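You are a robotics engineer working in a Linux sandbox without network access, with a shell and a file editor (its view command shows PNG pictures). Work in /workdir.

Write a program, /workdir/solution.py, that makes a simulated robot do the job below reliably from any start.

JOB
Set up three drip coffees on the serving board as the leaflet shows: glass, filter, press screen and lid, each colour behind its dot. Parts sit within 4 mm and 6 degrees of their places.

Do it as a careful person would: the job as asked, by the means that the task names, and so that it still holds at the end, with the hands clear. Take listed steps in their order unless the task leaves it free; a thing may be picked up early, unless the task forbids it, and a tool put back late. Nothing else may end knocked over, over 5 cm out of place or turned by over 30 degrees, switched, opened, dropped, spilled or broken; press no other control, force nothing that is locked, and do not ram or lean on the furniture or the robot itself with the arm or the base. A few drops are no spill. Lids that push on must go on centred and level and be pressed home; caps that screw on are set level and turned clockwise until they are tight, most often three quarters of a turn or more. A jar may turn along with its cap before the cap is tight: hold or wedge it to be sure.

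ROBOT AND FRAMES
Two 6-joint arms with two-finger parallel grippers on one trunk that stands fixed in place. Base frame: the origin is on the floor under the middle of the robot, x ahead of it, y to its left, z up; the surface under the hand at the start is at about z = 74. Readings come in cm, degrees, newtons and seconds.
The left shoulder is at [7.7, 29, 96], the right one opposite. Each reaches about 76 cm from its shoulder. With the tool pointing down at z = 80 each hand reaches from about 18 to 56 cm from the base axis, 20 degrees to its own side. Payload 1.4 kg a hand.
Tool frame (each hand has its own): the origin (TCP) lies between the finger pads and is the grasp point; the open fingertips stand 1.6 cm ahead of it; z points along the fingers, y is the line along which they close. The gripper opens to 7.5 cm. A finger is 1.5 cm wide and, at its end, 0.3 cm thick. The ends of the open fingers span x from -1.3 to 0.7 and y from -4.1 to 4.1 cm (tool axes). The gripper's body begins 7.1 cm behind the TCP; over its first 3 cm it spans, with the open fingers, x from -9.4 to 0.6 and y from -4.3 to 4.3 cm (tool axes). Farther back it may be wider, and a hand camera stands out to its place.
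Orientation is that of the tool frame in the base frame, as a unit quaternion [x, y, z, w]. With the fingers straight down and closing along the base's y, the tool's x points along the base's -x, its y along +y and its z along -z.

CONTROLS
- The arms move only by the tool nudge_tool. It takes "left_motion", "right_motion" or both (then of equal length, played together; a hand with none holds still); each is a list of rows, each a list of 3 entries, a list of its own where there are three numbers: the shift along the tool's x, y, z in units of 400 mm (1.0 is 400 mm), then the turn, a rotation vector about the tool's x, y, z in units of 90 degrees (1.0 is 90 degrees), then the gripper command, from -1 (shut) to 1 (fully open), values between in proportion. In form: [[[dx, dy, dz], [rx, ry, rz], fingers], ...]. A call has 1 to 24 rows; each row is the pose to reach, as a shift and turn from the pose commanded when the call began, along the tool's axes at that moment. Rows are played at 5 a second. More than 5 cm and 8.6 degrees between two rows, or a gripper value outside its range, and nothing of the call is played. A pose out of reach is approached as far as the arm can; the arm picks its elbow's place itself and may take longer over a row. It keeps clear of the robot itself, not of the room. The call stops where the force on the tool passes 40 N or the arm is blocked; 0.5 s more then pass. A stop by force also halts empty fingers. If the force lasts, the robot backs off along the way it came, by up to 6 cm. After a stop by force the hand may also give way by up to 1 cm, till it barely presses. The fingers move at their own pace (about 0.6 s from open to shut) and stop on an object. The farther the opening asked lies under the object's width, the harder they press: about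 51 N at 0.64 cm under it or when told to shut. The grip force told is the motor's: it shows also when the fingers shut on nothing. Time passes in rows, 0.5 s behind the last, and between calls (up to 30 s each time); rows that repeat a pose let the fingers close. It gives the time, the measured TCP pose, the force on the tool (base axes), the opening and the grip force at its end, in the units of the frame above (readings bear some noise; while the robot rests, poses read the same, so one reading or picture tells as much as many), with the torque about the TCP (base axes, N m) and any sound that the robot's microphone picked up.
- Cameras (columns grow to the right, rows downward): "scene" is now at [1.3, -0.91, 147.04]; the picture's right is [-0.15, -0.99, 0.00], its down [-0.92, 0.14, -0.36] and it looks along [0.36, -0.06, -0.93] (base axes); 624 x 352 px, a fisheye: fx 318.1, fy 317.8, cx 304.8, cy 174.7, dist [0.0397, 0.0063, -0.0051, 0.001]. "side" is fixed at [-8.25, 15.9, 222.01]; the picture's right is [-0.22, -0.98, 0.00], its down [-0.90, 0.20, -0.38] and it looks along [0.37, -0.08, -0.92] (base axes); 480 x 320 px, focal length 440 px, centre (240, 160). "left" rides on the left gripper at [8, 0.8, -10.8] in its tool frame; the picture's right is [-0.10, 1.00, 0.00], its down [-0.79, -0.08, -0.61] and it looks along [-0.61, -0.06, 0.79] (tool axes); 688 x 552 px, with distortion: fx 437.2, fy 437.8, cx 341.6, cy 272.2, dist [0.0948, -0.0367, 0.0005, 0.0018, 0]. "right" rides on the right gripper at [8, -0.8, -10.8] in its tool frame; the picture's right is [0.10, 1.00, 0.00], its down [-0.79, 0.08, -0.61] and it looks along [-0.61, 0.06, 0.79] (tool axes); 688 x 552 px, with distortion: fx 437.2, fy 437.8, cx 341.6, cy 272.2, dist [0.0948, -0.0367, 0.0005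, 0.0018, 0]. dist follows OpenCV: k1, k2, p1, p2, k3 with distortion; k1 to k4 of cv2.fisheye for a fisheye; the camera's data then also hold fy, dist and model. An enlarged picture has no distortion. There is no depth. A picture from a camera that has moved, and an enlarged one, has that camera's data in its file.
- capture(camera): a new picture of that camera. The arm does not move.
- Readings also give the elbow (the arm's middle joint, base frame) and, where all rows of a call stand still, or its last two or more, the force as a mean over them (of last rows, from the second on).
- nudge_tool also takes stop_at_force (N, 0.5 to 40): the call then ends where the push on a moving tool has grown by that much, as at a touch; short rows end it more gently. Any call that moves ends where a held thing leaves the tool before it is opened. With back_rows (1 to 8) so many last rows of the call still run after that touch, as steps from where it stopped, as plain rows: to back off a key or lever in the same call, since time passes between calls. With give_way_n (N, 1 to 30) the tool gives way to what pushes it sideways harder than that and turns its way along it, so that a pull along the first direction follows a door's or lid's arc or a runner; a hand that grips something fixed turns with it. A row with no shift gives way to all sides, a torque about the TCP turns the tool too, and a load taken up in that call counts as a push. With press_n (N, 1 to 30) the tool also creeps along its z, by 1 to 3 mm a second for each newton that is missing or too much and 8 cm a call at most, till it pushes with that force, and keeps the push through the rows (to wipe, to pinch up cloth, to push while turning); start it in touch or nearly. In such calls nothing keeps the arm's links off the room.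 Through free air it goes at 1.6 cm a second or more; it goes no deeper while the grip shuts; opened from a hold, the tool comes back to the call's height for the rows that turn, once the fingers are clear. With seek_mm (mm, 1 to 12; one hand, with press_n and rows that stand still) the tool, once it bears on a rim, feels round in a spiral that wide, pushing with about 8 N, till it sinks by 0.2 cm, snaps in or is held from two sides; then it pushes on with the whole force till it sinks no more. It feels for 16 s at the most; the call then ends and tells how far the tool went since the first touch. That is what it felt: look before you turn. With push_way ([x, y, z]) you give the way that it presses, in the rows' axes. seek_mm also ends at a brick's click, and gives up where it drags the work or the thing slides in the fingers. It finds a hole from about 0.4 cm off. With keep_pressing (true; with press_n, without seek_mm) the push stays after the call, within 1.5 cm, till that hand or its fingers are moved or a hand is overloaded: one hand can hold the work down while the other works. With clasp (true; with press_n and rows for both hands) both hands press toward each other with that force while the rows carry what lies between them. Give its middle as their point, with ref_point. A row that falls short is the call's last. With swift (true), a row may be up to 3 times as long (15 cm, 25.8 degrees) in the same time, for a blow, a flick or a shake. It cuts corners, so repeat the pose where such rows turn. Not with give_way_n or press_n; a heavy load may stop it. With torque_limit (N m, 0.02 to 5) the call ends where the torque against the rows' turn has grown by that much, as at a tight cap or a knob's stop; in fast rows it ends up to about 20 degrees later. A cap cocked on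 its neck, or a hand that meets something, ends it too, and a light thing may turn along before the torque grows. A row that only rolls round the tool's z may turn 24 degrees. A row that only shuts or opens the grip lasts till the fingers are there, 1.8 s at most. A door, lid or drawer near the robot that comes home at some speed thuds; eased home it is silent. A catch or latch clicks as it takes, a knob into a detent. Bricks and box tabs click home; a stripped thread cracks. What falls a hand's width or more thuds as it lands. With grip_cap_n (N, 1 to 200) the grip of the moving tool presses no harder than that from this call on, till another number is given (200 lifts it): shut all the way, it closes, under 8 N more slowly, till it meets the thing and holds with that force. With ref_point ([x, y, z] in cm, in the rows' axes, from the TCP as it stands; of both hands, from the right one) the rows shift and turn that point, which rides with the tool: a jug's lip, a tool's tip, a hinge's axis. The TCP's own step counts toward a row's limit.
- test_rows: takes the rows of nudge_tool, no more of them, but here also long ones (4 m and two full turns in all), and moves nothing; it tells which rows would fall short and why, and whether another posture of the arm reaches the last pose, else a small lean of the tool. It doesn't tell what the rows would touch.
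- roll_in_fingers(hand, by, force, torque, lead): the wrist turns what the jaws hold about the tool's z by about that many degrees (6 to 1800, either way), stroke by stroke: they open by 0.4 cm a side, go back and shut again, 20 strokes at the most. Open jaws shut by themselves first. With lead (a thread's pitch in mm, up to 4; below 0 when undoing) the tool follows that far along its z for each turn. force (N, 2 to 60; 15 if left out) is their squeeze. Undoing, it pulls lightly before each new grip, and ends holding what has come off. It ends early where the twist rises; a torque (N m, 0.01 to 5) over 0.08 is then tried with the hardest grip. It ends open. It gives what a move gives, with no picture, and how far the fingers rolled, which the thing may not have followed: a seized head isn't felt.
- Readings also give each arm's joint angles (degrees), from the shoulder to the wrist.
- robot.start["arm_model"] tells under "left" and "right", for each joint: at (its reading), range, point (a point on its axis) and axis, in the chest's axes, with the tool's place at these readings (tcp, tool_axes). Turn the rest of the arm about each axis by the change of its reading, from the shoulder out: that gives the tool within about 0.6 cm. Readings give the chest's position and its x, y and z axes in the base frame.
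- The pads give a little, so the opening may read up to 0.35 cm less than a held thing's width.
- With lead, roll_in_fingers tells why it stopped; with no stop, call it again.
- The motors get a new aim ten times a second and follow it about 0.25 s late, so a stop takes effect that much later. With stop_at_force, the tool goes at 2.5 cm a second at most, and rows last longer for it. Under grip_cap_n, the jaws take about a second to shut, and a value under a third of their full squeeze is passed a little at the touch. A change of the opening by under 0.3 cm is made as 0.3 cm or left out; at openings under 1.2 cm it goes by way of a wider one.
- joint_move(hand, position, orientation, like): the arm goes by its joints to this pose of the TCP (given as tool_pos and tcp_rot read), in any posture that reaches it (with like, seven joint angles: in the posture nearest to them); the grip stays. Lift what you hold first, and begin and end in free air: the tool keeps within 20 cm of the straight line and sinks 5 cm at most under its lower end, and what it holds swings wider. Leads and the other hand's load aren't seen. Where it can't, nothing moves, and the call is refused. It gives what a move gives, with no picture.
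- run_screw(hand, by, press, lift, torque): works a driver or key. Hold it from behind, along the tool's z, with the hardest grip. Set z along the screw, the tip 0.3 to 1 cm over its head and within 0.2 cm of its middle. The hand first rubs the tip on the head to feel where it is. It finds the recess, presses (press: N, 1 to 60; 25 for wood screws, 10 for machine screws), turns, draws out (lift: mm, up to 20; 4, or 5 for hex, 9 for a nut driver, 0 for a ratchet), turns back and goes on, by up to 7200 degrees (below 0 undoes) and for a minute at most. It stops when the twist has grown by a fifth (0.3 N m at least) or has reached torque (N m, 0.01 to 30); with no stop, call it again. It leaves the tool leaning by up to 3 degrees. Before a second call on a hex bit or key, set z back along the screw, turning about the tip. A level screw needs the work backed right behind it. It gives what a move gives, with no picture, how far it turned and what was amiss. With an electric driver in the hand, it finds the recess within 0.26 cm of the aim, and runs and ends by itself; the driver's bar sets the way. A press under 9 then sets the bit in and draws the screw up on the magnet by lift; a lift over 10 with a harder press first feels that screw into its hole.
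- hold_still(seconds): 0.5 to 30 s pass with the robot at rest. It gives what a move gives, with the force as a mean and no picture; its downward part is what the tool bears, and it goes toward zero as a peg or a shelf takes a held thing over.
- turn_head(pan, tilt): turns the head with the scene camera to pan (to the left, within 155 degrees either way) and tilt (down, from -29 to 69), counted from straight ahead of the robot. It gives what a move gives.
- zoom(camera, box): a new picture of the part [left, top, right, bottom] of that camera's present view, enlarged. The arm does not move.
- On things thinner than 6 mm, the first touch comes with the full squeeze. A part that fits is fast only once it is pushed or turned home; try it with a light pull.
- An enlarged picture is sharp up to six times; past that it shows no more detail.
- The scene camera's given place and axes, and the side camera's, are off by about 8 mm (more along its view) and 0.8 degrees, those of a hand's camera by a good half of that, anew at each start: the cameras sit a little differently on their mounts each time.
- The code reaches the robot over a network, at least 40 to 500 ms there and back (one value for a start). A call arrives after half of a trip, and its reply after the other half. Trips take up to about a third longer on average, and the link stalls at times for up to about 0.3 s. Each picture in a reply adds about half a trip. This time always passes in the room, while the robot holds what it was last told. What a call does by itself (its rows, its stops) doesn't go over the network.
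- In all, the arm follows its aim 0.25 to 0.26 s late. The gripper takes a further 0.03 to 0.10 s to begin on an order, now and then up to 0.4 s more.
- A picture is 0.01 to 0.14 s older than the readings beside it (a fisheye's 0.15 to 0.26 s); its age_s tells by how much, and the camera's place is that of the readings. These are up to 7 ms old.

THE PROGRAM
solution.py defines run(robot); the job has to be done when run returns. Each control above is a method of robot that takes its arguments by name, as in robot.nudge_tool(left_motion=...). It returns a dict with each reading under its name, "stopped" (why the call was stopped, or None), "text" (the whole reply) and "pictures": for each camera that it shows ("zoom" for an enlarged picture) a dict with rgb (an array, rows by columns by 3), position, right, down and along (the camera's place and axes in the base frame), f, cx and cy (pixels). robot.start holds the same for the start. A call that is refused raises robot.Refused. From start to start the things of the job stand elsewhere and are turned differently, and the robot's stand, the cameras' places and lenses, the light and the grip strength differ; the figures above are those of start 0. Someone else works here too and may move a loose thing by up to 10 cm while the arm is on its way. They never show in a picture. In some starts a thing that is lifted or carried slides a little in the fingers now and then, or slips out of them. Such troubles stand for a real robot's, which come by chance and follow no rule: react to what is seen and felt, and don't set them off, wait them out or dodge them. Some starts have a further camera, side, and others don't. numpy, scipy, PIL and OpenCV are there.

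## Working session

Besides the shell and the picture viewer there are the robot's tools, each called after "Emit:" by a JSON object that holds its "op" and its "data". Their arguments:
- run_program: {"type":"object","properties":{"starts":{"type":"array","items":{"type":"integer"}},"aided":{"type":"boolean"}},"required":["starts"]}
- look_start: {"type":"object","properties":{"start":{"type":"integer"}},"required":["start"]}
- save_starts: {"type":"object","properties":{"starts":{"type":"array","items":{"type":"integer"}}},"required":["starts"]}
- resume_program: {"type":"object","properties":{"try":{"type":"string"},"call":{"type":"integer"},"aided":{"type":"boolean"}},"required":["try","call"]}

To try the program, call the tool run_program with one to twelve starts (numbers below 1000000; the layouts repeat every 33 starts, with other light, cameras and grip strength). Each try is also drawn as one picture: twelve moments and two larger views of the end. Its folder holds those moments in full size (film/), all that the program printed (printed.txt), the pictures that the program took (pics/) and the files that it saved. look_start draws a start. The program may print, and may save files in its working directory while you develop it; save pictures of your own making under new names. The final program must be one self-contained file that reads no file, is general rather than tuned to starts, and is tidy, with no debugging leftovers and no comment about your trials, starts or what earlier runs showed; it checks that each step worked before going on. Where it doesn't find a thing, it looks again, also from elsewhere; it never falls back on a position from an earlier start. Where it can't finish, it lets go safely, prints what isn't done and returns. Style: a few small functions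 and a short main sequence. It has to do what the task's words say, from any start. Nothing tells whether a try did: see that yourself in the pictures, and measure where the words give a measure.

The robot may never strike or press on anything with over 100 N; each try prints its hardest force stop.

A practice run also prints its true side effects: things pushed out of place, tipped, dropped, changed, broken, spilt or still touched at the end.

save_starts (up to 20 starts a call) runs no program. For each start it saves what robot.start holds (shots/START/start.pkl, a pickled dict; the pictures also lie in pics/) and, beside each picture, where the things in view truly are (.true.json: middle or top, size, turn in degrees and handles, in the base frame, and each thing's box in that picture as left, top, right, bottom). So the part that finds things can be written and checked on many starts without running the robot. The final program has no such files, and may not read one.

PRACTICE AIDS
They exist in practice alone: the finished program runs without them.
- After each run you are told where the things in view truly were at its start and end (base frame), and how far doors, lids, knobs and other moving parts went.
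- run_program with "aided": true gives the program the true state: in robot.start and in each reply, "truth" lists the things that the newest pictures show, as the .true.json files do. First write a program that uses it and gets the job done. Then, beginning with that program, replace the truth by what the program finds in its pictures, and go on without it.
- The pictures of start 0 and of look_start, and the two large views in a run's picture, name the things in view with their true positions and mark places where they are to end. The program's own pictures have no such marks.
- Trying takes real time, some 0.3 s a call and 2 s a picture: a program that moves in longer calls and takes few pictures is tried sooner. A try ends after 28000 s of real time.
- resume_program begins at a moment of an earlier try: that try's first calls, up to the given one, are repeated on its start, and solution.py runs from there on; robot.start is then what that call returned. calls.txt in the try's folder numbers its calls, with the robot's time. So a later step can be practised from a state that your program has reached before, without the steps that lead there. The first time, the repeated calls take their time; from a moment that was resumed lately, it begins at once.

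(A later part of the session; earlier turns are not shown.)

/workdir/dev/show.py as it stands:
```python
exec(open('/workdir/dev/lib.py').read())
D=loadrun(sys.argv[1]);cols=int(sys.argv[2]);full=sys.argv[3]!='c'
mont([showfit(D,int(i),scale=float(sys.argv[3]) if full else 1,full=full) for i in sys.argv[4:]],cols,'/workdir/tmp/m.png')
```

Emit:
{"op": "run_program", "data": {"starts": [24,25,26,28,29,32,33,34,35,36,37,49]}}

```text
start 24: the program ran to its end; ended at 436 s after 274 calls; force stops 0; side effects: none; picture: runs/018_start24/film.png
truly, at the start (base frame, cm): coffee glass middle [33.2, 15.1, 77.8], turned -64.0 degrees; coffee filter middle [42.3, 44.2, 76.9], turned -117.0 degrees; press screen middle [45.4, -19.8, 75.6], turned -29.0 degrees; filter lid middle [44.5, -33.8, 75.4], turned -125.0 degrees; coffee glass middle [59.1, 24.7, 77.8], turned -156.0 degrees; coffee filter middle [56.0, 34.9, 76.9], turned -93.0 degrees; press screen middle [53.7, -21.2, 75.6], turned -99.0 degrees; filter lid middle [54.7, -31.4, 75.4], turned -112.0 degrees; coffee glass middle [44.5, 23.0, 77.8], turned -88.0 degrees; coffee filter middle [69.5, 40.3, 76.9], turned -110.0 degrees; press screen middle [37.3, -18.8, 75.6], turned -60.0 degrees; filter lid middle [43.6, -44.2, 75.4], turned -113.0 degrees; serving board middle [48.7, 2.0, 75.1], turned -90.0 degrees
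truly, at the end (base frame, cm): coffee glass middle [49.7, -8.5, 79.0], turned -99.0 degrees; coffee filter middle [49.7, 12.5, 85.0], turned -161.0 degrees; press screen middle [49.7, -8.4, 86.1], turned -20.0 degrees; filter lid middle [49.6, 12.5, 88.7], turned -75.0 degrees; coffee glass middle [49.7, 2.0, 79.0], turned 175.0 degrees; coffee filter middle [49.8, 2.0, 85.0], turned -132.0 degrees; press screen middle [49.7, 2.1, 86.1], turned -73.0 degrees; filter lid middle [49.6, 2.0, 88.7], turned -72.0 degrees; coffee glass middle [49.8, 12.4, 79.0], turned -100.0 degrees; coffee filter middle [49.7, -8.4, 85.0], turned -124.0 degrees; press screen middle [49.7, 12.4, 86.1], turned -25.0 degrees; filter lid middle [49.8, -8.5, 88.7], turned -65.0 degrees
Looking again: the screen is not where it was.
calls 274 pics 94 cpu 78

start 25: the program ran to its end; ended at 532 s after 300 calls; force stops 0; side effects: none; picture: runs/018_start25/film.png
truly, at the start (base frame, cm): coffee glass middle [44.6, 19.7, 77.8], turned -86.0 degrees; coffee filter middle [41.5, 37.7, 76.9], turned -86.0 degrees; press screen middle [39.4, -18.7, 75.6], turned -31.0 degrees; filter lid middle [37.7, -44.2, 75.4], turned -55.0 degrees; coffee glass middle [57.0, 19.4, 77.8], turned -109.0 degrees; coffee filter middle [60.6, 30.0, 76.9], turned -90.0 degrees; press screen middle [55.5, -23.4, 75.6], turned -108.0 degrees; filter lid middle [48.1, -32.1, 75.4], turned -61.0 degrees; coffee glass middle [50.9, 29.5, 77.8], turned -79.0 degrees; coffee filter middle [55.4, 43.2, 76.9], turned -95.0 degrees; press screen middle [39.8, -29.8, 75.6], turned -98.0 degrees; filter lid middle [61.4, -38.4, 75.4], turned -122.0 degrees; serving board middle [53.7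, -3.0, 75.1], turned -90.0 degrees
truly, at the end (base frame, cm): coffee glass middle [54.6, -13.5, 79.0], turned -119.0 degrees; coffee filter middle [54.7, 7.6, 85.0], turned -124.0 degrees; press screen middle [54.9, 7.5, 86.1], turned -1.0 degrees; filter lid middle [54.7, 7.5, 88.7], turned 7.0 degrees; coffee glass middle [54.6, 7.6, 79.0], turned -122.0 degrees; coffee filter middle [54.6, -3.0, 85.0], turned -124.0 degrees; press screen middle [54.7, -13.4, 86.1], turned -145.0 degrees; filter lid middle [54.6, -2.9, 88.7], turned -28.0 degrees; coffee glass middle [54.7, -3.1, 79.0], turned -110.0 degrees; coffee filter middle [54.7, -13.5, 85.0], turned 174.0 degrees; press screen middle [54.6, -2.9, 86.1], turned -69.0 degrees; filter lid middle [54.7, -13.4, 88.7], turned -94.0 degrees
calls 300 pics 99 cpu 77

start 26: the program ran to its end; ended at 499 s after 265 calls; force stops 0; side effects: none; picture: runs/018_start26/film.png
truly, at the start (base frame, cm): coffee glass middle [37.0, 25.0, 77.8], turned -55.0 degrees; coffee filter middle [32.7, 43.2, 76.9], turned -152.0 degrees; press screen middle [36.2, -10.6, 75.6], turned 29.0 degrees; filter lid middle [41.3, -36.0, 75.4], turned -77.0 degrees; coffee glass middle [60.0, 25.0, 77.8], turned 141.0 degrees; coffee filter middle [54.5, 36.9, 76.9], turned -88.0 degrees; press screen middle [54.9, -21.0, 75.6], turned 79.0 degrees; filter lid middle [55.3, -30.0, 75.4], turned -108.0 degrees; coffee glass middle [49.9, 24.0, 77.8], turned -125.0 degrees; coffee filter middle [55.6, 47.9, 76.9], turned 165.0 degrees; press screen middle [36.5, -24.5, 75.6], turned -95.0 degrees; filter lid middle [51.6, -41.5, 75.4], turned -73.0 degrees; serving board middle [48.7, 2.0, 75.1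], turned -90.0 degrees
truly, at the end (base frame, cm): coffee glass middle [49.7, -8.5, 79.0], turned -85.0 degrees; coffee filter middle [49.7, 12.5, 85.0], turned 160.0 degrees; press screen middle [49.7, 12.5, 86.1], turned 60.0 degrees; filter lid middle [49.8, 12.6, 88.7], turned -24.0 degrees; coffee glass middle [49.8, 12.6, 79.0], turned 124.0 degrees; coffee filter middle [49.8, 2.1, 85.0], turned -129.0 degrees; press screen middle [50.0, 2.0, 86.1], turned 102.0 degrees; filter lid middle [50.0, 2.1, 88.7], turned -71.0 degrees; coffee glass middle [49.7, 2.0, 79.0], turned -150.0 degrees; coffee filter middle [49.7, -8.4, 85.0], turned 116.0 degrees; press screen middle [49.7, -8.3, 86.1], turned -79.0 degrees; filter lid middle [49.8, -8.3, 88.7], turned -33.0 degrees
calls 265 pics 90 cpu 67

start 28: the program ran to its end; ended at 520 s after 288 calls; force stops 0; side effects: none; picture: runs/018_start28/film.png
truly, at the start (base frame, cm): coffee glass middle [40.2, 22.9, 77.8], turned -92.0 degrees; coffee filter middle [46.0, 46.9, 76.9], turned -95.0 degrees; press screen middle [41.6, -18.3, 75.6], turned -107.0 degrees; filter lid middle [35.7, -28.2, 75.4], turned -98.0 degrees; coffee glass middle [49.6, 23.5, 77.8], turned -126.0 degrees; coffee filter middle [65.8, 33.1, 76.9], turned -73.0 degrees; press screen middle [59.8, -22.2, 75.6], turned -89.0 degrees; filter lid middle [55.8, -32.4, 75.4], turned -108.0 degrees; coffee glass middle [46.6, 34.1, 77.8], turned -123.0 degrees; coffee filter middle [62.1, 48.7, 76.9], turned -80.0 degrees; press screen middle [44.2, -28.1, 75.6], turned 69.0 degrees; filter lid middle [53.6, -45.9, 75.4], turned -78.0 degrees; serving board middle [48.7, 2.0, 75.1], turned -90.0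 degrees
truly, at the end (base frame, cm): coffee glass middle [49.7, -8.5, 79.0], turned -122.0 degrees; coffee filter middle [49.7, 12.5, 85.0], turned -140.0 degrees; press screen middle [49.6, 12.6, 86.1], turned -71.0 degrees; filter lid middle [49.8, 12.5, 88.7], turned -57.0 degrees; coffee glass middle [49.7, 12.5, 79.0], turned -139.0 degrees; coffee filter middle [49.7, 2.1, 85.0], turned -109.0 degrees; press screen middle [49.8, 2.1, 86.1], turned -60.0 degrees; filter lid middle [49.8, 2.1, 88.7], turned -70.0 degrees; coffee glass middle [49.7, 2.0, 79.0], turned -162.0 degrees; coffee filter middle [49.7, -8.4, 85.0], turned -152.0 degrees; press screen middle [49.8, -8.4, 86.1], turned 92.0 degrees; filter lid middle [49.7, -8.4, 88.7], turned -27.0 degrees
Looking again: the screen is not where it was.
calls 288 pics 97 cpu 79

start 29: the program ran to its end; ended at 441 s after 293 calls; force stops 0; side effects: none; picture: runs/018_start29/film.png
truly, at the start (base frame, cm): coffee glass middle [34.3, 18.8, 77.8], turned -102.0 degrees; coffee filter middle [40.4, 38.6, 76.9], turned -101.0 degrees; press screen middle [37.2, -26.2, 75.6], turned -74.0 degrees; filter lid middle [37.2, -40.6, 75.4], turned -107.0 degrees; coffee glass middle [58.4, 18.1, 77.8], turned -64.0 degrees; coffee filter middle [58.5, 29.5, 76.9], turned -95.0 degrees; press screen middle [56.4, -27.6, 75.6], turned -90.0 degrees; filter lid middle [54.4, -37.7, 75.4], turned -71.0 degrees; coffee glass middle [43.6, 26.5, 77.8], turned -121.0 degrees; coffee filter middle [55.0, 42.2, 76.9], turned -167.0 degrees; press screen middle [46.2, -25.2, 75.6], turned -17.0 degrees; filter lid middle [55.6, -48.3, 75.4], turned -99.0 degrees
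truly, at the end (base frame, cm): coffee glass middle [49.8, -13.6, 79.0], turned -141.0 degrees; coffee filter middle [49.8, 7.6, 85.0], turned -143.0 degrees; press screen middle [49.8, -3.0, 86.1], turned -46.0 degrees; filter lid middle [49.7, 7.6, 88.7], turned -49.0 degrees; coffee glass middle [49.7, 7.5, 79.0], turned -79.0 degrees; coffee filter middle [49.7, -3.0, 85.0], turned -132.0 degrees; press screen middle [49.8, 7.7, 86.1], turned -55.0 degrees; filter lid middle [49.8, -3.0, 88.7], turned -27.0 degrees; coffee glass middle [49.6, -3.1, 79.0], turned -157.0 degrees; coffee filter middle [49.7, -13.5, 85.0], turned 174.0 degrees; press screen middle [49.6, -13.4, 86.1], turned -2.0 degrees; filter lid middle [49.7, -13.5, 88.7], turned -57.0 degrees
Looking again: the filter is not where it was.
calls 293 pics 94 cpu 76

start 32: the program ran to its end; ended at 447 s after 282 calls; force stops 0; side effects: none; picture: runs/018_start32/film.png
truly, at the start (base frame, cm): coffee glass middle [36.4, 19.3, 77.8], turned -77.0 degrees; coffee filter middle [37.1, 45.8, 76.9], turned -99.0 degrees; press screen middle [34.7, -16.6, 75.6], turned -102.0 degrees; filter lid middle [40.9, -36.0, 75.4], turned -86.0 degrees; coffee glass middle [48.4, 25.1, 77.8], turned -91.0 degrees; coffee filter middle [59.9, 36.5, 76.9], turned -88.0 degrees; press screen middle [53.2, -17.6, 75.6], turned -2.0 degrees; filter lid middle [56.0, -32.6, 75.4], turned -80.0 degrees; coffee glass middle [38.1, 34.4, 77.8], turned 144.0 degrees; coffee filter middle [52.1, 50.0, 76.9], turned -100.0 degrees; press screen middle [47.4, -29.0, 75.6], turned -89.0 degrees; filter lid middle [47.3, -46.4, 75.4], turned -57.0 degrees; serving board middle [48.7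, 2.0, 75.1], turned -90.0 degrees
truly, at the end (base frame, cm): coffee glass middle [49.8, -8.5, 79.0], turned -110.0 degrees; coffee filter middle [49.7, 12.5, 85.0], turned -148.0 degrees; press screen middle [49.8, 12.6, 86.1], turned -67.0 degrees; filter lid middle [49.6, 12.7, 88.7], turned -33.0 degrees; coffee glass middle [49.7, 12.4, 79.0], turned -106.0 degrees; coffee filter middle [49.7, 2.0, 85.0], turned -128.0 degrees; press screen middle [49.6, -8.3, 86.1], turned -50.0 degrees; filter lid middle [49.8, 2.0, 88.7], turned -39.0 degrees; coffee glass middle [49.7, 2.0, 79.0], turned 101.0 degrees; coffee filter middle [49.7, -8.4, 85.0], turned -162.0 degrees; press screen middle [49.8, 1.9, 86.1], turned -53.0 degrees; filter lid middle [49.7, -8.2, 88.7], turned -8.0 degrees
Looking again: the filter is not where it was.
calls 282 pics 95 cpu 78

start 33: the program ran to its end; ended at 467 s after 290 calls; force stops 0; side effects: none; picture: runs/018_start33/film.png
truly, at the start (base frame, cm): coffee glass middle [36.7, 24.5, 77.8], turned -119.0 degrees; coffee filter middle [35.4, 45.9, 76.9], turned -73.0 degrees; press screen middle [36.7, -19.1, 75.6], turned -100.0 degrees; filter lid middle [35.6, -41.8, 75.4], turned -109.0 degrees; coffee glass middle [51.3, 23.3, 77.8], turned -103.0 degrees; coffee filter middle [48.8, 34.5, 76.9], turned 29.0 degrees; press screen middle [52.2, -19.3, 75.6], turned -115.0 degrees; filter lid middle [47.3, -28.7, 75.4], turned -28.0 degrees; coffee glass middle [38.0, 35.3, 77.8], turned -88.0 degrees; coffee filter middle [62.2, 49.6, 76.9], turned -113.0 degrees; press screen middle [37.4, -29.6, 75.6], turned -26.0 degrees; filter lid middle [47.8, -46.4, 75.4], turned -99.0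 degrees; serving board middle [48.7, 2.0, 75.1], turned -90.0 degrees
truly, at the end (base frame, cm): coffee glass middle [49.2, -8.3, 79.0], turned -152.0 degrees; coffee filter middle [49.6, 12.6, 85.0], turned -124.0 degrees; press screen middle [49.6, 12.6, 86.1], turned -63.0 degrees; filter lid middle [49.6, 12.5, 88.7], turned -43.0 degrees; coffee glass middle [49.5, 12.6, 79.0], turned -117.0 degrees; coffee filter middle [49.5, 2.1, 85.0], turned -10.0 degrees; press screen middle [49.4, -8.3, 86.1], turned -102.0 degrees; filter lid middle [49.4, 2.1, 88.7], turned 6.0 degrees; coffee glass middle [49.6, 2.2, 79.0], turned -131.0 degrees; coffee filter middle [49.3, -8.3, 85.0], turned -173.0 degrees; press screen middle [49.6, 2.0, 86.1], turned 4.0 degrees; filter lid middle [49.3, -8.2, 88.7], turned -50.0 degrees
calls 290 pics 91 cpu 73

start 34: the program ran to its end; ended at 533 s after 273 calls; force stops 0; side effects: none; picture: runs/018_start34/film.png
truly, at the start (base frame, cm): coffee glass middle [34.2, 16.7, 77.8], turned -77.0 degrees; coffee filter middle [31.5, 44.2, 76.9], turned -75.0 degrees; press screen middle [33.7, -7.5, 75.6], turned -137.0 degrees; filter lid middle [36.1, -37.3, 75.4], turned -92.0 degrees; coffee glass middle [49.6, 24.1, 77.8], turned -122.0 degrees; coffee filter middle [61.6, 35.5, 76.9], turned -80.0 degrees; press screen middle [44.0, -18.1, 75.6], turned -77.0 degrees; filter lid middle [47.2, -30.5, 75.4], turned -78.0 degrees; coffee glass middle [39.3, 30.6, 77.8], turned -90.0 degrees; coffee filter middle [47.5, 46.7, 76.9], turned -100.0 degrees; press screen middle [35.5, -29.1, 75.6], turned -79.0 degrees; filter lid middle [48.2, -40.2, 75.4], turned 30.0 degrees; serving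 board middle [48.7, 2.0, 75.1], turned -90.0 degrees
truly, at the end (base frame, cm): coffee glass middle [49.8, -8.4, 79.0], turned -107.0 degrees; coffee filter middle [49.8, 12.7, 85.0], turned -127.0 degrees; press screen middle [49.8, 12.7, 86.1], turned -104.0 degrees; filter lid middle [49.7, 12.7, 88.7], turned -34.0 degrees; coffee glass middle [49.7, 12.5, 79.0], turned -136.0 degrees; coffee filter middle [49.7, 2.1, 85.0], turned -122.0 degrees; press screen middle [49.6, -8.3, 86.1], turned -68.0 degrees; filter lid middle [49.7, 2.2, 88.7], turned -41.0 degrees; coffee glass middle [49.7, 2.0, 79.0], turned -122.0 degrees; coffee filter middle [49.7, -8.4, 85.0], turned -176.0 degrees; press screen middle [49.8, 2.1, 86.1], turned -45.0 degrees; filter lid middle [49.6, -8.3, 88.7], turned 70.0 degrees
calls 273 pics 92 cpu 70

start 35: the program ran to its end; ended at 521 s after 275 calls; force stops 0; side effects: none; picture: runs/018_start35/film.png
truly, at the start (base frame, cm): coffee glass middle [44.0, 24.8, 77.8], turned -98.0 degrees; coffee filter middle [44.9, 45.7, 76.9], turned -93.0 degrees; press screen middle [35.6, -18.2, 75.6], turned -126.0 degrees; filter lid middle [43.7, -39.1, 75.4], turned -70.0 degrees; coffee glass middle [60.6, 22.6, 77.8], turned -115.0 degrees; coffee filter middle [55.4, 36.1, 76.9], turned -91.0 degrees; press screen middle [65.7, -18.1, 75.6], turned -116.0 degrees; filter lid middle [44.8, -22.6, 75.4], turned -102.0 degrees; coffee glass middle [33.7, 33.1, 77.8], turned -74.0 degrees; coffee filter middle [66.6, 42.1, 76.9], turned -102.0 degrees; press screen middle [32.1, -29.9, 75.6], turned -77.0 degrees; filter lid middle [67.3, -36.2, 75.4], turned -100.0 degrees
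truly, at the end (base frame, cm): coffee glass middle [49.7, 2.0, 79.0], turned -122.0 degrees; coffee filter middle [49.7, 12.6, 85.0], turned -137.0 degrees; press screen middle [49.7, 12.5, 86.1], turned -89.0 degrees; filter lid middle [49.7, 12.4, 88.7], turned -12.0 degrees; coffee glass middle [49.6, 12.5, 79.0], turned -128.0 degrees; coffee filter middle [49.7, 2.0, 85.0], turned -131.0 degrees; press screen middle [49.6, -8.5, 86.1], turned -102.0 degrees; filter lid middle [49.7, 2.0, 88.7], turned -76.0 degrees; coffee glass middle [49.6, -8.6, 79.0], turned -122.0 degrees; coffee filter middle [49.6, -8.6, 85.0], turned -143.0 degrees; press screen middle [49.7, 2.0, 86.1], turned -41.0 degrees; filter lid middle [49.7, -8.5, 88.7], turned -68.0 degrees
calls 275 pics 90 cpu 66

start 36: the program ran to its end; ended at 526 s after 283 calls; force stops 0; side effects: none; picture: runs/018_start36/film.png
truly, at the start (base frame, cm): coffee glass middle [35.2, 15.9, 77.8], turned -51.0 degrees; coffee filter middle [42.2, 44.5, 76.9], turned -83.0 degrees; press screen middle [33.1, -19.7, 75.6], turned -71.0 degrees; filter lid middle [43.1, -34.3, 75.4], turned -115.0 degrees; coffee glass middle [53.1, 23.6, 77.8], turned -90.0 degrees; coffee filter middle [55.3, 34.4, 76.9], turned -36.0 degrees; press screen middle [60.6, -22.2, 75.6], turned -109.0 degrees; filter lid middle [54.2, -33.2, 75.4], turned -100.0 degrees; coffee glass middle [40.4, 34.3, 77.8], turned 21.0 degrees; coffee filter middle [55.4, 47.2, 76.9], turned -68.0 degrees; press screen middle [46.5, -26.1, 75.6], turned -78.0 degrees; filter lid middle [50.0, -45.1, 75.4], turned -129.0 degrees; serving board middle [48.7, 2.0, 75.1], turned -90.0 degrees
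truly, at the end (base frame, cm): coffee glass middle [49.8, -8.5, 79.0], turned -85.0 degrees; coffee filter middle [49.6, 12.4, 85.0], turned -128.0 degrees; press screen middle [49.5, 12.4, 86.1], turned -32.0 degrees; filter lid middle [49.5, 12.5, 88.7], turned -66.0 degrees; coffee glass middle [49.8, 12.5, 79.0], turned -103.0 degrees; coffee filter middle [49.6, 1.9, 85.0], turned -74.0 degrees; press screen middle [49.8, -8.3, 86.1], turned -91.0 degrees; filter lid middle [49.6, 1.8, 88.7], turned -59.0 degrees; coffee glass middle [49.6, 1.9, 79.0], turned -20.0 degrees; coffee filter middle [49.7, -8.4, 85.0], turned -153.0 degrees; press screen middle [49.7, 2.0, 86.1], turned -48.0 degrees; filter lid middle [49.6, -8.4, 88.7], turned -83.0 degrees
calls 283 pics 90 cpu 71

start 37: the program ran to its end; ended at 518 s after 275 calls; force stops 0; side effects: none; picture: runs/018_start37/film.png
truly, at the start (base frame, cm): coffee glass middle [31.4, 21.2, 77.8], turned -108.0 degrees; coffee filter middle [45.6, 45.0, 76.9], turned -98.0 degrees; press screen middle [32.8, -20.9, 75.6], turned -94.0 degrees; filter lid middle [45.3, -28.3, 75.4], turned -69.0 degrees; coffee glass middle [47.8, 22.9, 77.8], turned -73.0 degrees; coffee filter middle [53.6, 33.9, 76.9], turned -98.0 degrees; press screen middle [61.1, -16.8, 75.6], turned 112.0 degrees; filter lid middle [67.8, -28.5, 75.4], turned -80.0 degrees; coffee glass middle [38.8, 32.0, 77.8], turned -72.0 degrees; coffee filter middle [65.7, 44.8, 76.9], turned -80.0 degrees; press screen middle [36.9, -29.9, 75.6], turned -72.0 degrees; filter lid middle [45.1, -38.3, 75.4], turned -86.0 degrees; serving board middle [48.7, 2.0, 75.1], turned -90.0 degrees
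truly, at the end (base frame, cm): coffee glass middle [49.8, -8.6, 79.0], turned -145.0 degrees; coffee filter middle [49.9, 12.5, 85.0], turned -141.0 degrees; press screen middle [49.9, 12.6, 86.1], turned -54.0 degrees; filter lid middle [49.8, 12.5, 88.7], turned -28.0 degrees; coffee glass middle [49.7, 12.5, 79.0], turned -84.0 degrees; coffee filter middle [49.7, 1.9, 85.0], turned -135.0 degrees; press screen middle [49.8, -8.5, 86.1], turned 125.0 degrees; filter lid middle [49.7, 1.8, 88.7], turned -46.0 degrees; coffee glass middle [49.7, 1.9, 79.0], turned -108.0 degrees; coffee filter middle [49.7, -8.5, 85.0], turned -135.0 degrees; press screen middle [49.7, 1.9, 86.1], turned -38.0 degrees; filter lid middle [49.7, -8.4, 88.7], turned -49.0 degrees
calls 275 pics 91 cpu 68

start 49: the program ran to its end; ended at 504 s after 338 calls; force stops 0; side effects: none; picture: runs/018_start49/film.png
truly, at the start (base frame, cm): coffee glass middle [39.2, 15.0, 77.8], turned -74.0 degrees; coffee filter middle [33.7, 28.0, 76.9], turned -107.0 degrees; press screen middle [46.0, -31.9, 75.6], turned -72.0 degrees; filter lid middle [42.3, -50.1, 75.4], turned -89.0 degrees; coffee glass middle [54.4, 14.4, 77.8], turned -116.0 degrees; coffee filter middle [66.4, 18.8, 76.9], turned -64.0 degrees; press screen middle [61.0, -18.6, 75.6], turned -56.0 degrees; filter lid middle [51.3, -40.1, 75.4], turned -107.0 degrees; coffee glass middle [45.4, 24.7, 77.8], turned -65.0 degrees; coffee filter middle [66.8, 35.8, 76.9], turned 46.0 degrees; press screen middle [34.4, -31.2, 75.6], turned -69.0 degrees; filter lid middle [53.7, -55.1, 75.4], turned -111.0 degrees; serving board middle [48.7, -8.0, 75.1], turned -90.0 degrees; leaflet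 middle [76.8, -15.4, 87.3], turned -87.0 degrees
truly, at the end (base frame, cm): coffee glass middle [49.9, -18.5, 79.0], turned -112.0 degrees; coffee filter middle [49.9, 2.4, 85.0], turned -133.0 degrees; press screen middle [49.9, -18.6, 86.1], turned -57.0 degrees; filter lid middle [50.0, 2.4, 88.7], turned -23.0 degrees; coffee glass middle [49.7, -8.0, 79.0], turned -139.0 degrees; coffee filter middle [49.8, -8.1, 85.0], turned -95.0 degrees; press screen middle [49.9, -8.1, 86.1], turned -69.0 degrees; filter lid middle [49.8, -8.0, 88.7], turned -69.0 degrees; coffee glass middle [49.8, 2.5, 79.0], turned -89.0 degrees; coffee filter middle [49.9, -18.6, 85.0], turned -8.0 degrees; press screen middle [50.0, 2.3, 86.1], turned -54.0 degrees; filter lid middle [49.8, -18.5, 88.7], turned -69.0 degrees
Looking again: the right arm did not get there (stopped in row 5 (right hand): the held thing left the tool; the commanded pose is now the measured one).
calls 338 pics 111 cpu 87
```

```bash
cd /workdir; grep -E "TAKE|PUT|release|placed|PRINT|SURVEY|SHORT" runs/018_start33/out.txt; ls runs/018_start33; echo; grep -E "TAKE|PUT|release|placed|PRINT|SURVEY|SHORT|left the" runs/018_start49/out.txt | cut -c1-250
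```

```text
SURVEY [48.25  2.93 74.  ] [0, 0, 0] [] missing [] off-table []
TAKE left glass  [36.06 25.29 74.  ] tilt 30 head -9
PUT [49.37 -7.55 75.2 ] head -41
  at release [0.03 0.   0.13] [-0.  -0.1 -0. ] 
  placed [-0.15  0.09 -0.01] [-0.1 -0.  -0. ]
TAKE left glass  [37.22 36.15 74.  ] tilt 27 head 11
PUT [49.25  2.95 75.2 ] head -32
  at release [0.05 0.05 0.06] [ 0.1 -0.2 -0. ] 
  placed [ 0.08  0.02 -0.04] [0.1 0.2 0. ]
TAKE left glass  [50.67 24.22 74.  ] tilt 27 head -7
PUT [49.13 13.45 75.2 ] head -21
  at release [0.03 0.06 0.1 ] [0.1 0.2 0. ] 
  placed [-0.04 -0.03 -0.06] [ 0.  -0.1 -0. ]
SURVEY [48.04  3.1  74.02] [1, 1, 1] [array([-0.06, -0.02]), array([0.1 , 0.02]), array([-0.15,  0.1 ])] missing [] off-table []
TAKE left filter blue [61.22 50.63 74.  ] tilt 30 head 20
PUT [49.02 -7.37 82.12] head -41
  at release [0.01 0.01 0.11] [-0.3  0.1  0. ] 
  placed [-0.08  0.01  0.08] [-0.4  0.2  0. ]
TAKE left filter yellow [47.97 35.43 74.  ] tilt 27 head 7
PUT [49.04  3.1  82.12] head -32
  at release [0.09 0.02 0.02] [-0.2 -0.2 -0. ] 
  placed [ 0.08 -0.03  0.  ] [-0.4 -0.3 -0. ]
TAKE left filter red [34.46 46.74 74.  ] tilt 27 head 30
PUT [49.02 13.6  82.12] head -21
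  at release [-0.04  0.02  0.1 ] [-0.3 -0.1 -0. ] 
  placed [-0.03  0.03 -0.02] [-0.2 -0.3 -0. ]
SURVEY [48.04  3.1  74.02] [2, 2, 2] [array([-0.02,  0.06]), array([ 0.12, -0.02]), array([-0.07, -0.01])] missing [] off-table []
TAKE left screen  [ 36.32 -18.21  74.  ] tilt 27 head -58
PUT [49.02 13.6  84.52] head -21
  at release [-0.    0.04  0.07] [-0.2 -0.4 -0. ] 
  placed [-0.19  0.1   0.08] [-0.   0.5  0. ]
TAKE right screen  [ 37.27 -28.69  74.  ] tilt 30 head 2
PUT [49.04  3.1  84.52] head 38
  at release [-0.03  0.11  0.14] [ 0.5 -0.5  0. ] 
  placed [-0.05 -0.19  0.12] [-0.6  1.3  0. ]
TAKE right screen  [ 51.9  -18.37  74.  ] tilt 27 head 14
PUT [49.06 -7.4  84.52] head 28
  at release [0.02 0.06 0.06] [ 0.1 -0.2 -0. ] 
  placed [-0.02 -0.01  0.04] [-1.1  0.1 -0. ]
SURVEY [48.04  3.1  74.02] [3, 3, 3] [array([-0.05,  0.04]), array([ 0.08, -0.1 ]), array([0.03, 0.13])] missing [] off-table []
TAKE right lid red [ 35.67 -40.99  74.  ] tilt 39 head -20
PUT [49.01 13.6  87.32] head 45
  at release [ 0.   -0.06  0.1 ] [0.3 0.  0. ] 
  placed [-0.03 -0.09 -0.03] [-0.  -0.1 -0. ]
TAKE right lid yellow [ 47.18 -27.81  74.  ] tilt 27 head 3
PUT [49.04  3.1  87.32] head 38
  at release [0.01 0.01 0.2 ] [-0.1 -0.1 -0. ] 
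  placed [ 0.08  0.05 -0.06] [-0.1  0.2 -0. ]
TAKE right lid blue [ 47.93 -45.49  74.  ] tilt 27 head -20
PUT [49.06 -7.4  87.32] head 28
  at release [-0.02  0.07  0.07] [-0.3 -0.3 -0. ] 
  placed [-0.06  0.07 -0.09] [ 0.9 -1.4  0. ]
SURVEY [48.03  3.1  74.02] [4, 4, 4] [array([ 0.01, -0.16]), array([-0.06, -0.03]), array([-0.09,  0.12])] missing [] off-table []
calls.txt
film
film.png
log.pkl
out.txt
pics
printed.txt
solution.py

SURVEY [48.24 -8.29 74.  ] [0, 0, 0] [] missing [] off-table []
TAKE right glass  [38.73 14.69 73.99] tilt 27 head 54
PUT [ 49.27 -18.78  75.2 ] head 15
  at release [-0.    0.07  0.14] [-0.1 -0.2  0. ] 
  placed [ 0.15 -0.03 -0.  ] [-0.   0.2 -0. ]
TAKE left glass  [53.87 14.13 74.  ] tilt 30 head -18
PUT [49.24 -8.28 75.2 ] head -42
  at release [0.07 0.01 0.02] [-0.2 -0.5  0. ] 
  placed [ 0.02 -0.05 -0.04] [-0.  -0.2  0. ]
TAKE left glass  [44.94 24.39 74.  ] tilt 27 head -8
PUT [49.21  2.22 75.2 ] head -33
  at release [ 0.07 -0.05  0.16] [-0.  -0.4  0. ] 
  placed [ 0.09  0.   -0.03] [ 0.1 -0.1 -0. ]
SURVEY [48.24 -8.28 74.  ] [1, 1, 1] [array([ 0.1 , -0.01]), array([ 0.01, -0.02]), array([ 0.2, -0. ])] missing [] off-table []
TAKE left filter blue [66.28 35.51 74.  ] tilt 48 head 5
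PUT [ 49.34 -18.78  82.1 ] head -48
  at release [-0.04  0.    0.15] [-0.3  0.1  0. ] 
  placed [ 0.11 -0.09 -0.03] [-0.7 -0.3  0. ]
TAKE left filter yellow [65.94 18.58 74.  ] tilt 30 head -11
PUT [49.24 -8.28 82.1 ] head -42
  at release [ 0.07 -0.06  0.18] [-0.2 -0.5 -0. ] 
  placed [ 0.1  -0.1  -0.06] [-0.6 -0.4  0. ]
TAKE left filter red [33.21 27.72 74.  ] tilt 27 head -5
PUT [49.21  2.22 82.1 ] head -33
  at release [ 0.06 -0.03 -0.02] [-0.3 -0.6 -0. ] 
  placed [ 0.05 -0.05 -0.07] [-0.3 -0.5 -0. ]
SURVEY [48.23 -8.28 74.01] [2, 2, 2] [array([0.06, 0.02]), array([ 0.14, -0.08]), array([ 0.25, -0.14])] missing [] off-table []
TAKE right screen  [ 45.51 -32.12  74.  ] tilt 30 head -3
PUT [49.2   2.22 84.51] head 37
  at release [-0.05 -0.05  0.18] [ 0.1 -0.1  0. ] 
  placed [-0.07 -0.17  0.19] [-0.6  0.7 -0. ]
TAKE right screen  [ 33.87 -31.48  74.  ] tilt 27 head -3
PUT [49.26 -8.3  84.51] head 27
171 t265 r rows 14 [ 37.52 -25.46  86.69] F [-1.4  0.   0.6] gap 0.0 40.8 stopped in row 5 (right hand): the held thing left the tool; the commanded pose is now the measured one  
PRINT Looking again: the right arm did not get there (stopped in row 5 (right hand): the held thing left the tool; the commanded pose is now the measured one).
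SURVEY [48.23 -8.28 74.01] [2, 2, 2] [array([0.06, 0.02]), array([ 0.14, -0.08]), array([ 0.25, -0.15])] missing [('screen', '')] off-table [('screen', array([49.75,  2.29, 84.53]), 3)]
TAKE right screen  [49.75  2.29 84.53] tilt 27 head 36
PUT [ 49.41 -18.86  84.51] head 14
  at release [-0.03  0.04  0.02] [-0.2 -0.2 -0. ] 
  placed [-0.03 -0.15  0.1 ] [-1.  -0.1 -0. ]
TAKE right screen  [ 35.27 -28.77  74.  ] tilt 30 head 2
PUT [49.2   2.22 84.51] head 37
  at release [-0.04 -0.04  0.07] [ 0.1 -0.1  0. ] 
  placed [ 0.02 -0.18  0.14] [-0.9  0.6 -0. ]
TAKE right screen  [ 60.48 -18.89  74.  ] tilt 21 head 36
PUT [49.26 -8.3  84.51] head 27
  at release [-0.07  0.02  0.08] [0.1 0.2 0. ] 
  placed [ 0.09 -0.08  0.05] [-0.3  0.9 -0. ]
SURVEY [48.23 -8.29 74.01] [2, 3, 3] [array([0.06, 0.02]), array([0.23, 0.01]), array([ 0.24, -0.1 ])] missing [] off-table [('screen', array([49.67,  2.23, 84.51]), 0)]
TAKE left screen  [49.67  2.23 84.51] tilt 27 head -32
PUT [49.2   2.21 84.51] head -33
  at release [ 0.03 -0.02  0.06] [-0.6 -0.2 -0. ] 
  placed [-0.05  0.03  0.09] [ 0.6 -0.2  0. ]
SURVEY [48.23 -8.28 74.01] [3, 3, 3] [array([ 0.38, -0.11]), array([ 0.21, -0.01]), array([ 0.24, -0.11])] missing [] off-table []
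TAKE right lid red [ 41.95 -50.42  74.  ] tilt 30 head -30
PUT [49.2   2.22 87.31] head 37
  at release [-0.04  0.01  0.09] [-0.2 -0.2 -0. ] 
  placed [ 0.15 -0.04 -0.03] [-0.2  0.2 -0. ]
TAKE right lid yellow [ 50.99 -40.38  74.  ] tilt 27 head -13
PUT [49.26 -8.3  87.31] head 27
  at release [ 0.   -0.04 -0.06] [0.1 0.1 0. ] 
  placed [ 0.1   0.06 -0.11] [ 0.1 -0.2  0. ]
TAKE right lid blue [ 53.43 -55.44  74.  ] tilt 27 head -28
PUT [ 49.41 -18.86  87.31] head 14
  at release [-0.03  0.08  0.  ] [0.1 0.3 0. ] 
  placed [ 0.14  0.1  -0.11] [ 0.  -0.2 -0. ]
SURVEY [48.23 -8.28 74.01] [4, 4, 4] [array([ 0.32, -0.06]), array([0.07, 0.06]), array([0.16, 0.07])] missing [] off-table []
```

```bash
cd /workdir; awk '/SURVEY/{n++} n==1' runs/018_start33/out.txt | cut -c1-170 | head -120; cat tmp/y1.py
```

```text
SURVEY [48.25  2.93 74.  ] [0, 0, 0] [] missing [] off-table []
TAKE left glass  [36.06 25.29 74.  ] tilt 30 head -9
 13 t28 l rows 12 [32.47 25.96 86.93] F [ 3.8 -0.3  1.6] gap 7.5 0.1   
      fit30 sight glass share 0.62 m 0.62 [ 0.59 -1.54  0.38] [-1.8 -0.3 -0. ]
        err [-0.52  1.14 -0.29] [1.8 0.3 0. ] 
 15 t31 l rows 8 [36.17 24.31 81.2 ] F [-0.3  0.3  1.4] gap 7.5 0.0   
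      fit31 sight glass share 0.49 m 0.49 [-0.1   0.05 -0.03] [-0.2  0.   0. ]
        err [-0.42  1.08 -0.26] [2.  0.3 0. ] 
 17 t33 l rows 4 [36.03 24.48 79.95] F [-0.6 -0.9  1.1] gap 7.5 0.0   
 18 t34 l rows 2 [35.82 24.38 79.86] F [ 2.5 -0.7 -0.2] gap 7.5 0.0   
 19 t37 l rows 5 [35.89 24.35 79.85] F [0.  0.2 0.4] gap 5.5 18.8   
 20 t38 l rows 3 [35.57 24.23 82.68] F [ 3.3 -0.6 -3.5] gap 5.5 19.4   
PUT [49.37 -7.55 75.2 ] head -41
 21 t42 l rows 15 [47.66 -5.54 85.64] F [-4.7  5.4 -1.1] gap 5.5 18.8   
      fit32 watch_hold glass share 0.45 m 0.45 [-0.04 -0.01  0.07] [ 0.2  0.5 -0.1]
      fit33 watch_hold glass share 0.45 m 0.45 [-0.04 -0.01  0.07] [ 0.2  0.5 -0.1]
      fit34 sight board share 0.78 m 0.77 [-0.21 -2.08  0.28] [-2.7  0.6 -0.8]
        err [ 0.18  1.55 -0.6 ] [ 2.7 -0.6  0.8] 
 23 t46 l rows 4 [48.74 -8.64 83.54] F [-9.5  8.9 -1.6] gap 5.5 19.1   
      fit35 watch_hold glass share 0.44 m 0.44 [-0. -0.  0.] [-0. -0.  0.]
      fit36 watch_hold glass share 0.44 m 0.44 [-0. -0.  0.] [-0. -0.  0.]
      fit37 sight board share 0.78 m 0.77 [-0.22 -0.02  0.1 ] [ 0.1 -0.   0.4]
        err [ 0.34  1.57 -0.69] [ 2.6 -0.6  0.4] 
 25 t48 l rows 3 [48.63 -8.66 82.7 ] F [-0.5  0.  -0.3] gap 5.5 19.7   
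 26 t50 l rows 2 [48.31 -8.63 82.51] F [ 4.  -4.7 -1.7] gap 5.5 18.6   
 27 t51 l rows 2 [48.44 -8.54 82.74] F [ 0.6 -1.1 -3. ] gap 5.5 18.7   
 28 t52 l rows 3 [48.53 -8.71 81.82] F [-3.9  3.7 -0.5] gap 5.5 18.5   
      fit38 watch_hold glass share 0.39 m 0.37 [-0.01  0.01 -0.06] [-0.1  0.3  0. ]
      fit39 watch_hold glass share 0.48 m 0.45 [-0.55 -0.14  0.31] [ 0.6 -2.3 -0.2]
      fit40 sight board share 0.65 m 0.65 [ 0.13  0.01 -0.03] [-0.   0.1 -0.3]
        err [ 0.24  1.56 -0.67] [ 2.7 -0.7  0.7] 
 30 t54 l rows 2 [48.56 -8.51 81.73] F [-8.5  8.2 -0.7] gap 5.5 19.1   
 31 t55 l rows 2 [48.52 -8.53 81.74] F [-2.8  3.  -0.9] gap 5.5 19.2   
 32 t56 l rows 2 [48.47 -8.46 81.74] F [-2.5  3.1 -2. ] gap 5.5 18.7   
 33 t57 l rows 2 [48.5  -8.38 81.58] F [ 5.1 -4.1 -1.4] gap 5.5 18.6   
 34 t58 l rows 2 [48.34 -8.31 81.66] F [ 4.7 -3.7 -0.4] gap 5.5 18.6   
  at release [0.03 0.   0.13] [-0.  -0.1 -0. ] 
 35 t60 l rows 5 [48.   -7.99 81.62] F [-3.5  1.9 -0.6] gap 7.5 0.0   
 36 t62 l rows 4 [47.76 -7.86 85.73] F [ 1.   0.  -2.4] gap 7.5 0.0   
 37 t63 l rows 4 [44.86 -5.37 85.78] F [ 8.2 -6.3 -0.9] gap 7.5 0.0   
      fit41 sight board share 0.72 m 0.72 [-0.18  0.2  -0.02] [-0.1  0.1 -0.5]
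        err [ 0.46  1.33 -0.66] [ 2.7 -0.8  1.1] 
      fit42 put glass share 0.64 m 0.64 [-0.18  0.09 -0.15] [-0.1  0.1 -0. ]
  placed [-0.15  0.09 -0.01] [-0.1 -0.  -0. ]
TAKE left glass  [37.22 36.15 74.  ] tilt 27 head 11
 40 t69 l rows 19 [33.49 34.14 86.51] F [3.3 0.4 0.4] gap 7.5 0.1   
      fit43 sight glass share 0.67 m 0.66 [ 1.57  0.93 -0.2 ] [ 1.3 -1.7 -0. ]
        err [-0.76  0.67 -0.29] [1.5 0.9 1.1] 
 42 t72 l rows 7 [37.57 35.4  81.23] F [-0.3 -0.6  1.2] gap 7.5 0.0   
      fit44 sight glass share 0.62 m 0.62 [-0.03 -0.02 -0.  ] [ 0.1 -0.1 -0. ]
        err [-0.71  0.7  -0.29] [1.4 1.  1.1] 
 44 t74 l rows 4 [37.27 35.31 80.04] F [0.6 0.7 1.1] gap 7.5 0.1   
 45 t76 l rows 5 [37.31 35.32 80.05] F [-0.2  0.2  1.3] gap 5.55 19.9   
 46 t78 l rows 3 [37.07 35.35 82.87] F [-0.8  0.3 -3.8] gap 5.55 19.4   
PUT [49.25  2.95 75.2 ] head -32
 47 t82 l rows 16 [46.52  3.17 85.95] F [-6.9  5.1 -1. ] gap 5.55 19.1   
      fit45 watch_hold glass share 0.51 m 0.50 [ 0.01 -0.03  0.11] [ 0.1  0.7 -0.1]
      fit46 watch_hold glass share 0.51 m 0.51 [ 0.01 -0.03  0.11] [ 0.1  0.7 -0.1]
      fit47 sight board share 0.74 m 0.74 [ 0.41  0.05 -0.17] [ 0.1 -0.4 -0.2]
        err [ 0.13  1.29 -0.48] [ 2.6 -0.3  1.3] 
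 49 t85 l rows 4 [48.45  2.03 83.78] F [-8.3  4.8 -0.7] gap 5.55 19.2   
      fit48 watch_hold glass share 0.51 m 0.51 [ 0.    0.   -0.08] [-0.  -0.5  0. ]
      fit49 watch_hold glass share 0.51 m 0.51 [ 0.    0.   -0.08] [-0.  -0.5 -0. ]
      fit50 sight board share 0.68 m 0.68 [ 0.06  0.13 -0.  ] [-0.1 -0.1  0.2]
        err [ 0.08  1.15 -0.48] [ 2.7 -0.3  1.1] 
 51 t87 l rows 2 [48.65  2.2  83.37] F [-7.6  4.1 -0.2] gap 5.55 19.5   
      fit51 watch_hold glass share 0.53 m 0.53 [-0.    0.   -0.01] [-0.  -0.1  0. ]
      fit52 sight board share 0.66 m 0.66 [0.05 0.04 0.01] [ 0. -0.  0.]
        err [ 0.03  1.11 -0.49] [ 2.7 -0.3  1.1] 
 53 t89 l rows 3 [48.86  2.25 82.91] F [-0.5  0.3 -0.4] gap 5.55 19.8   
 54 t90 l rows 2 [48.72  2.22 82.69] F [ 0.8 -0.2  0. ] gap 5.55 20.0   
 55 t92 l rows 3 [48.65  2.08 81.51] F [ 0.2 -0.4  1.3] gap 5.55 19.1   
      fit53 watch_hold glass share 0.47 m 0.46 [-0.02 -0.    0.01] [-0. -0. -0.]
      fit54 watch_hold glass share 0.47 m 0.47 [-0.03 -0.    0.02] [-0. -0.  0.]
      fit55 sight board share 0.62 m 0.60 [-0.15 -0.21 -0.02] [-0.   0.1 -0.2]
        err [ 0.17  1.32 -0.47] [ 2.7 -0.4  1.3] 
  at release [0.05 0.05 0.06] [ 0.1 -0.2 -0. ] 
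 57 t94 l rows 5 [48.71  2.09 81.49] F [ 2.2 -1.   0. ] gap 7.5 0.0   
 58 t96 l rows 4 [48.81  1.99 85.79] F [-4.3  3.7 -1. ] gap 7.5 0.1   
 59 t97 l rows 4 [45.48  4.11 85.99] F [ 6.8 -5.3 -0.4] gap 7.5 0.0   
      fit56 sight board share 0.70 m 0.70 [0.04 0.11 0.03] [ 0.1 -0.   0. ]
        err [ 0.13  1.23 -0.5 ] [ 2.7 -0.4  1.3] 
      fit57 put glass share 0.58 m 0.58 [ 0.03 -0.03 -0.1 ] [-0.1  0.4  0. ]
  placed [ 0.08  0.02 -0.04] [0.1 0.2 0. ]
TAKE left glass  [50.67 24.22 74.  ] tilt 27 head -7
 62 t101 l rows 10 [47.1  23.39 86.53] F [ 0.4  0.3 -0.3] gap 7.5 0.0   
      fit58 sight glass share 0.69 m 0.69 [ 0.92  0.35 -0.15] [ 0.6 -0.9 -0. ]
        err [-0.6   1.01 -0.29] [2.  0.5 1.3] 
 64 t104 l rows 7 [50.77 23.32 81.1 ] F [ 3.1 -1.   1.6] gap 7.5 0.1   
      fit59 sight glass share 0.53 m 0.53 [-0.11 -0.11 -0.01] [ 0.  0. -0.]
        err [-0.5   1.13 -0.27] [2.  0.5 1.3] 
 66 t106 l rows 3 [50.74 23.12 80.03] F [-5.6  2.2  1. ] gap 7.5 0.1   
 67 t108 l rows 5 [50.8  23.18 80.04] F [ 0.2 -0.8 -0.2] gap 5.58 19.8   
 68 t110 l rows 3 [50.46 23.31 82.65] F [-0.4 -0.2 -4. ] gap 5.57 19.7   
PUT [49.13 13.45 75.2 ] head -21
 69 t112 l rows 7 [46.7  13.22 86.06] F [ 2.  -0.2 -1.3] gap 5.57 19.8   
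      fit60 watch_hold glass share 0.51 m 0.51 [-0.05 -0.   -0.  ] [ 0. -0. -0.]
      fit61 watch_hold glass share 0.51 m 0.51 [-0.05 -0.   -0.  ] [ 0. -0. -0.]
      fit62 sight board share 0.68 m 0.68 [ 0.43  0.12 -0.1 ] [ 0.2 -0.5  0. ]
        err [-0.2   1.14 -0.42] [2.5 0.1 1.2] 
 71 t115 l rows 4 [49.04 12.49 83.58] F [-5.7  2.3 -0.9] gap 5.57 20.3   
      fit63 watch_hold glass share 0.50 m 0.50 [0.   0.   0.09] [-0.   0.7  0. ]
      fit64 watch_hold glass share 0.50 m 0.50 [0.   0.   0.09] [-0.   0.7  0. ]
      fit65 sight board share 0.57 m 0.57 [ 0.04  0.07 -0.04] [0.  0.  0.1]
        err [-0.22  1.08 -0.38] [2.5 0.1 1.1] 
 73 t118 l rows 3 [49.05 12.51 82.75] F [ 0.1 -1.   0.1] gap 5.57 19.9   
 74 t119 l rows 2 [48.83 12.53 82.59] F [ 1.8 -0.7 -1.8] gap 5.57 19.3   
 75 t120 l rows 3 [48.96 12.63 81.55] F [ 0.4 -0.8 -0.1] gap 5.57 19.6   
      fit66 watch_hold glass share 0.45 m 0.39 [-0.05  0.   -0.05] [-0.  -0.8  0. ]
      fit67 watch_hold glass share 0.48 m 0.47 [-0.06  0.   -0.11] [-0.  -1.3  0. ]
      fit68 sight board share 0.52 m 0.52 [ 0.03  0.08 -0.02] [0.  0.1 0.1]
        err [-0.24  1.   -0.36] [2.5 0.  1. ] 
 77 t122 l rows 2 [49.12 12.52 81.39] F [-4.1  0.7 -1. ] gap 5.57 19.1   
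 78 t123 l rows 2 [49.05 12.64 81.37] F [-6.5  2.2 -1.2] gap 5.57 19.4   
  at release [0.03 0.06 0.1 ] [0.1 0.2 0. ] 
 79 t125 l rows 5 [49.08 12.53 81.39] F [ 2.4 -1.2 -0.8] gap 7.47 0.1   
 80 t127 l rows 4 [49.   12.53 85.71] F [ 0.6 -0.8 -2.9] gap 7.47 0.1   
 81 t128 l rows 4 [45.32 13.94 85.67] F [ 6.7 -2.3 -1.5] gap 7.47 0.1   
      fit69 sight board share 0.60 m 0.60 [-0.1  -0.03  0.06] [ 0.   0.1 -0.2]
        err [-0.2   1.03 -0.43] [ 2.4 -0.   1.2] 
exec(open('/workdir/dev/lib.py').read())
for d in sorted(glob.glob(f'runs/{sys.argv[1]}_*')):
    D=loadrun(d);last=None;o=[]
    for e in D['log']:
        t=e.get('truth')
        if not t: continue
        t=t['things'] if isinstance(t,dict) else t
        for x in t:
            if 'board' in x['name']:
                k=(tuple(x['centre']),x['yaw'])
                if k!=last:o.append((e['n'],k));last=k
    print(d,o)
e=[e for e in D['log'] if e.get('truth')];print(set(x['name'] for x in e),len(e));print(e[5]['truth'][:2])
```

```bash
cd /workdir; python3 dev/show.py runs/018_start33 3 c 35 38 39
```

```text
(no output)
```

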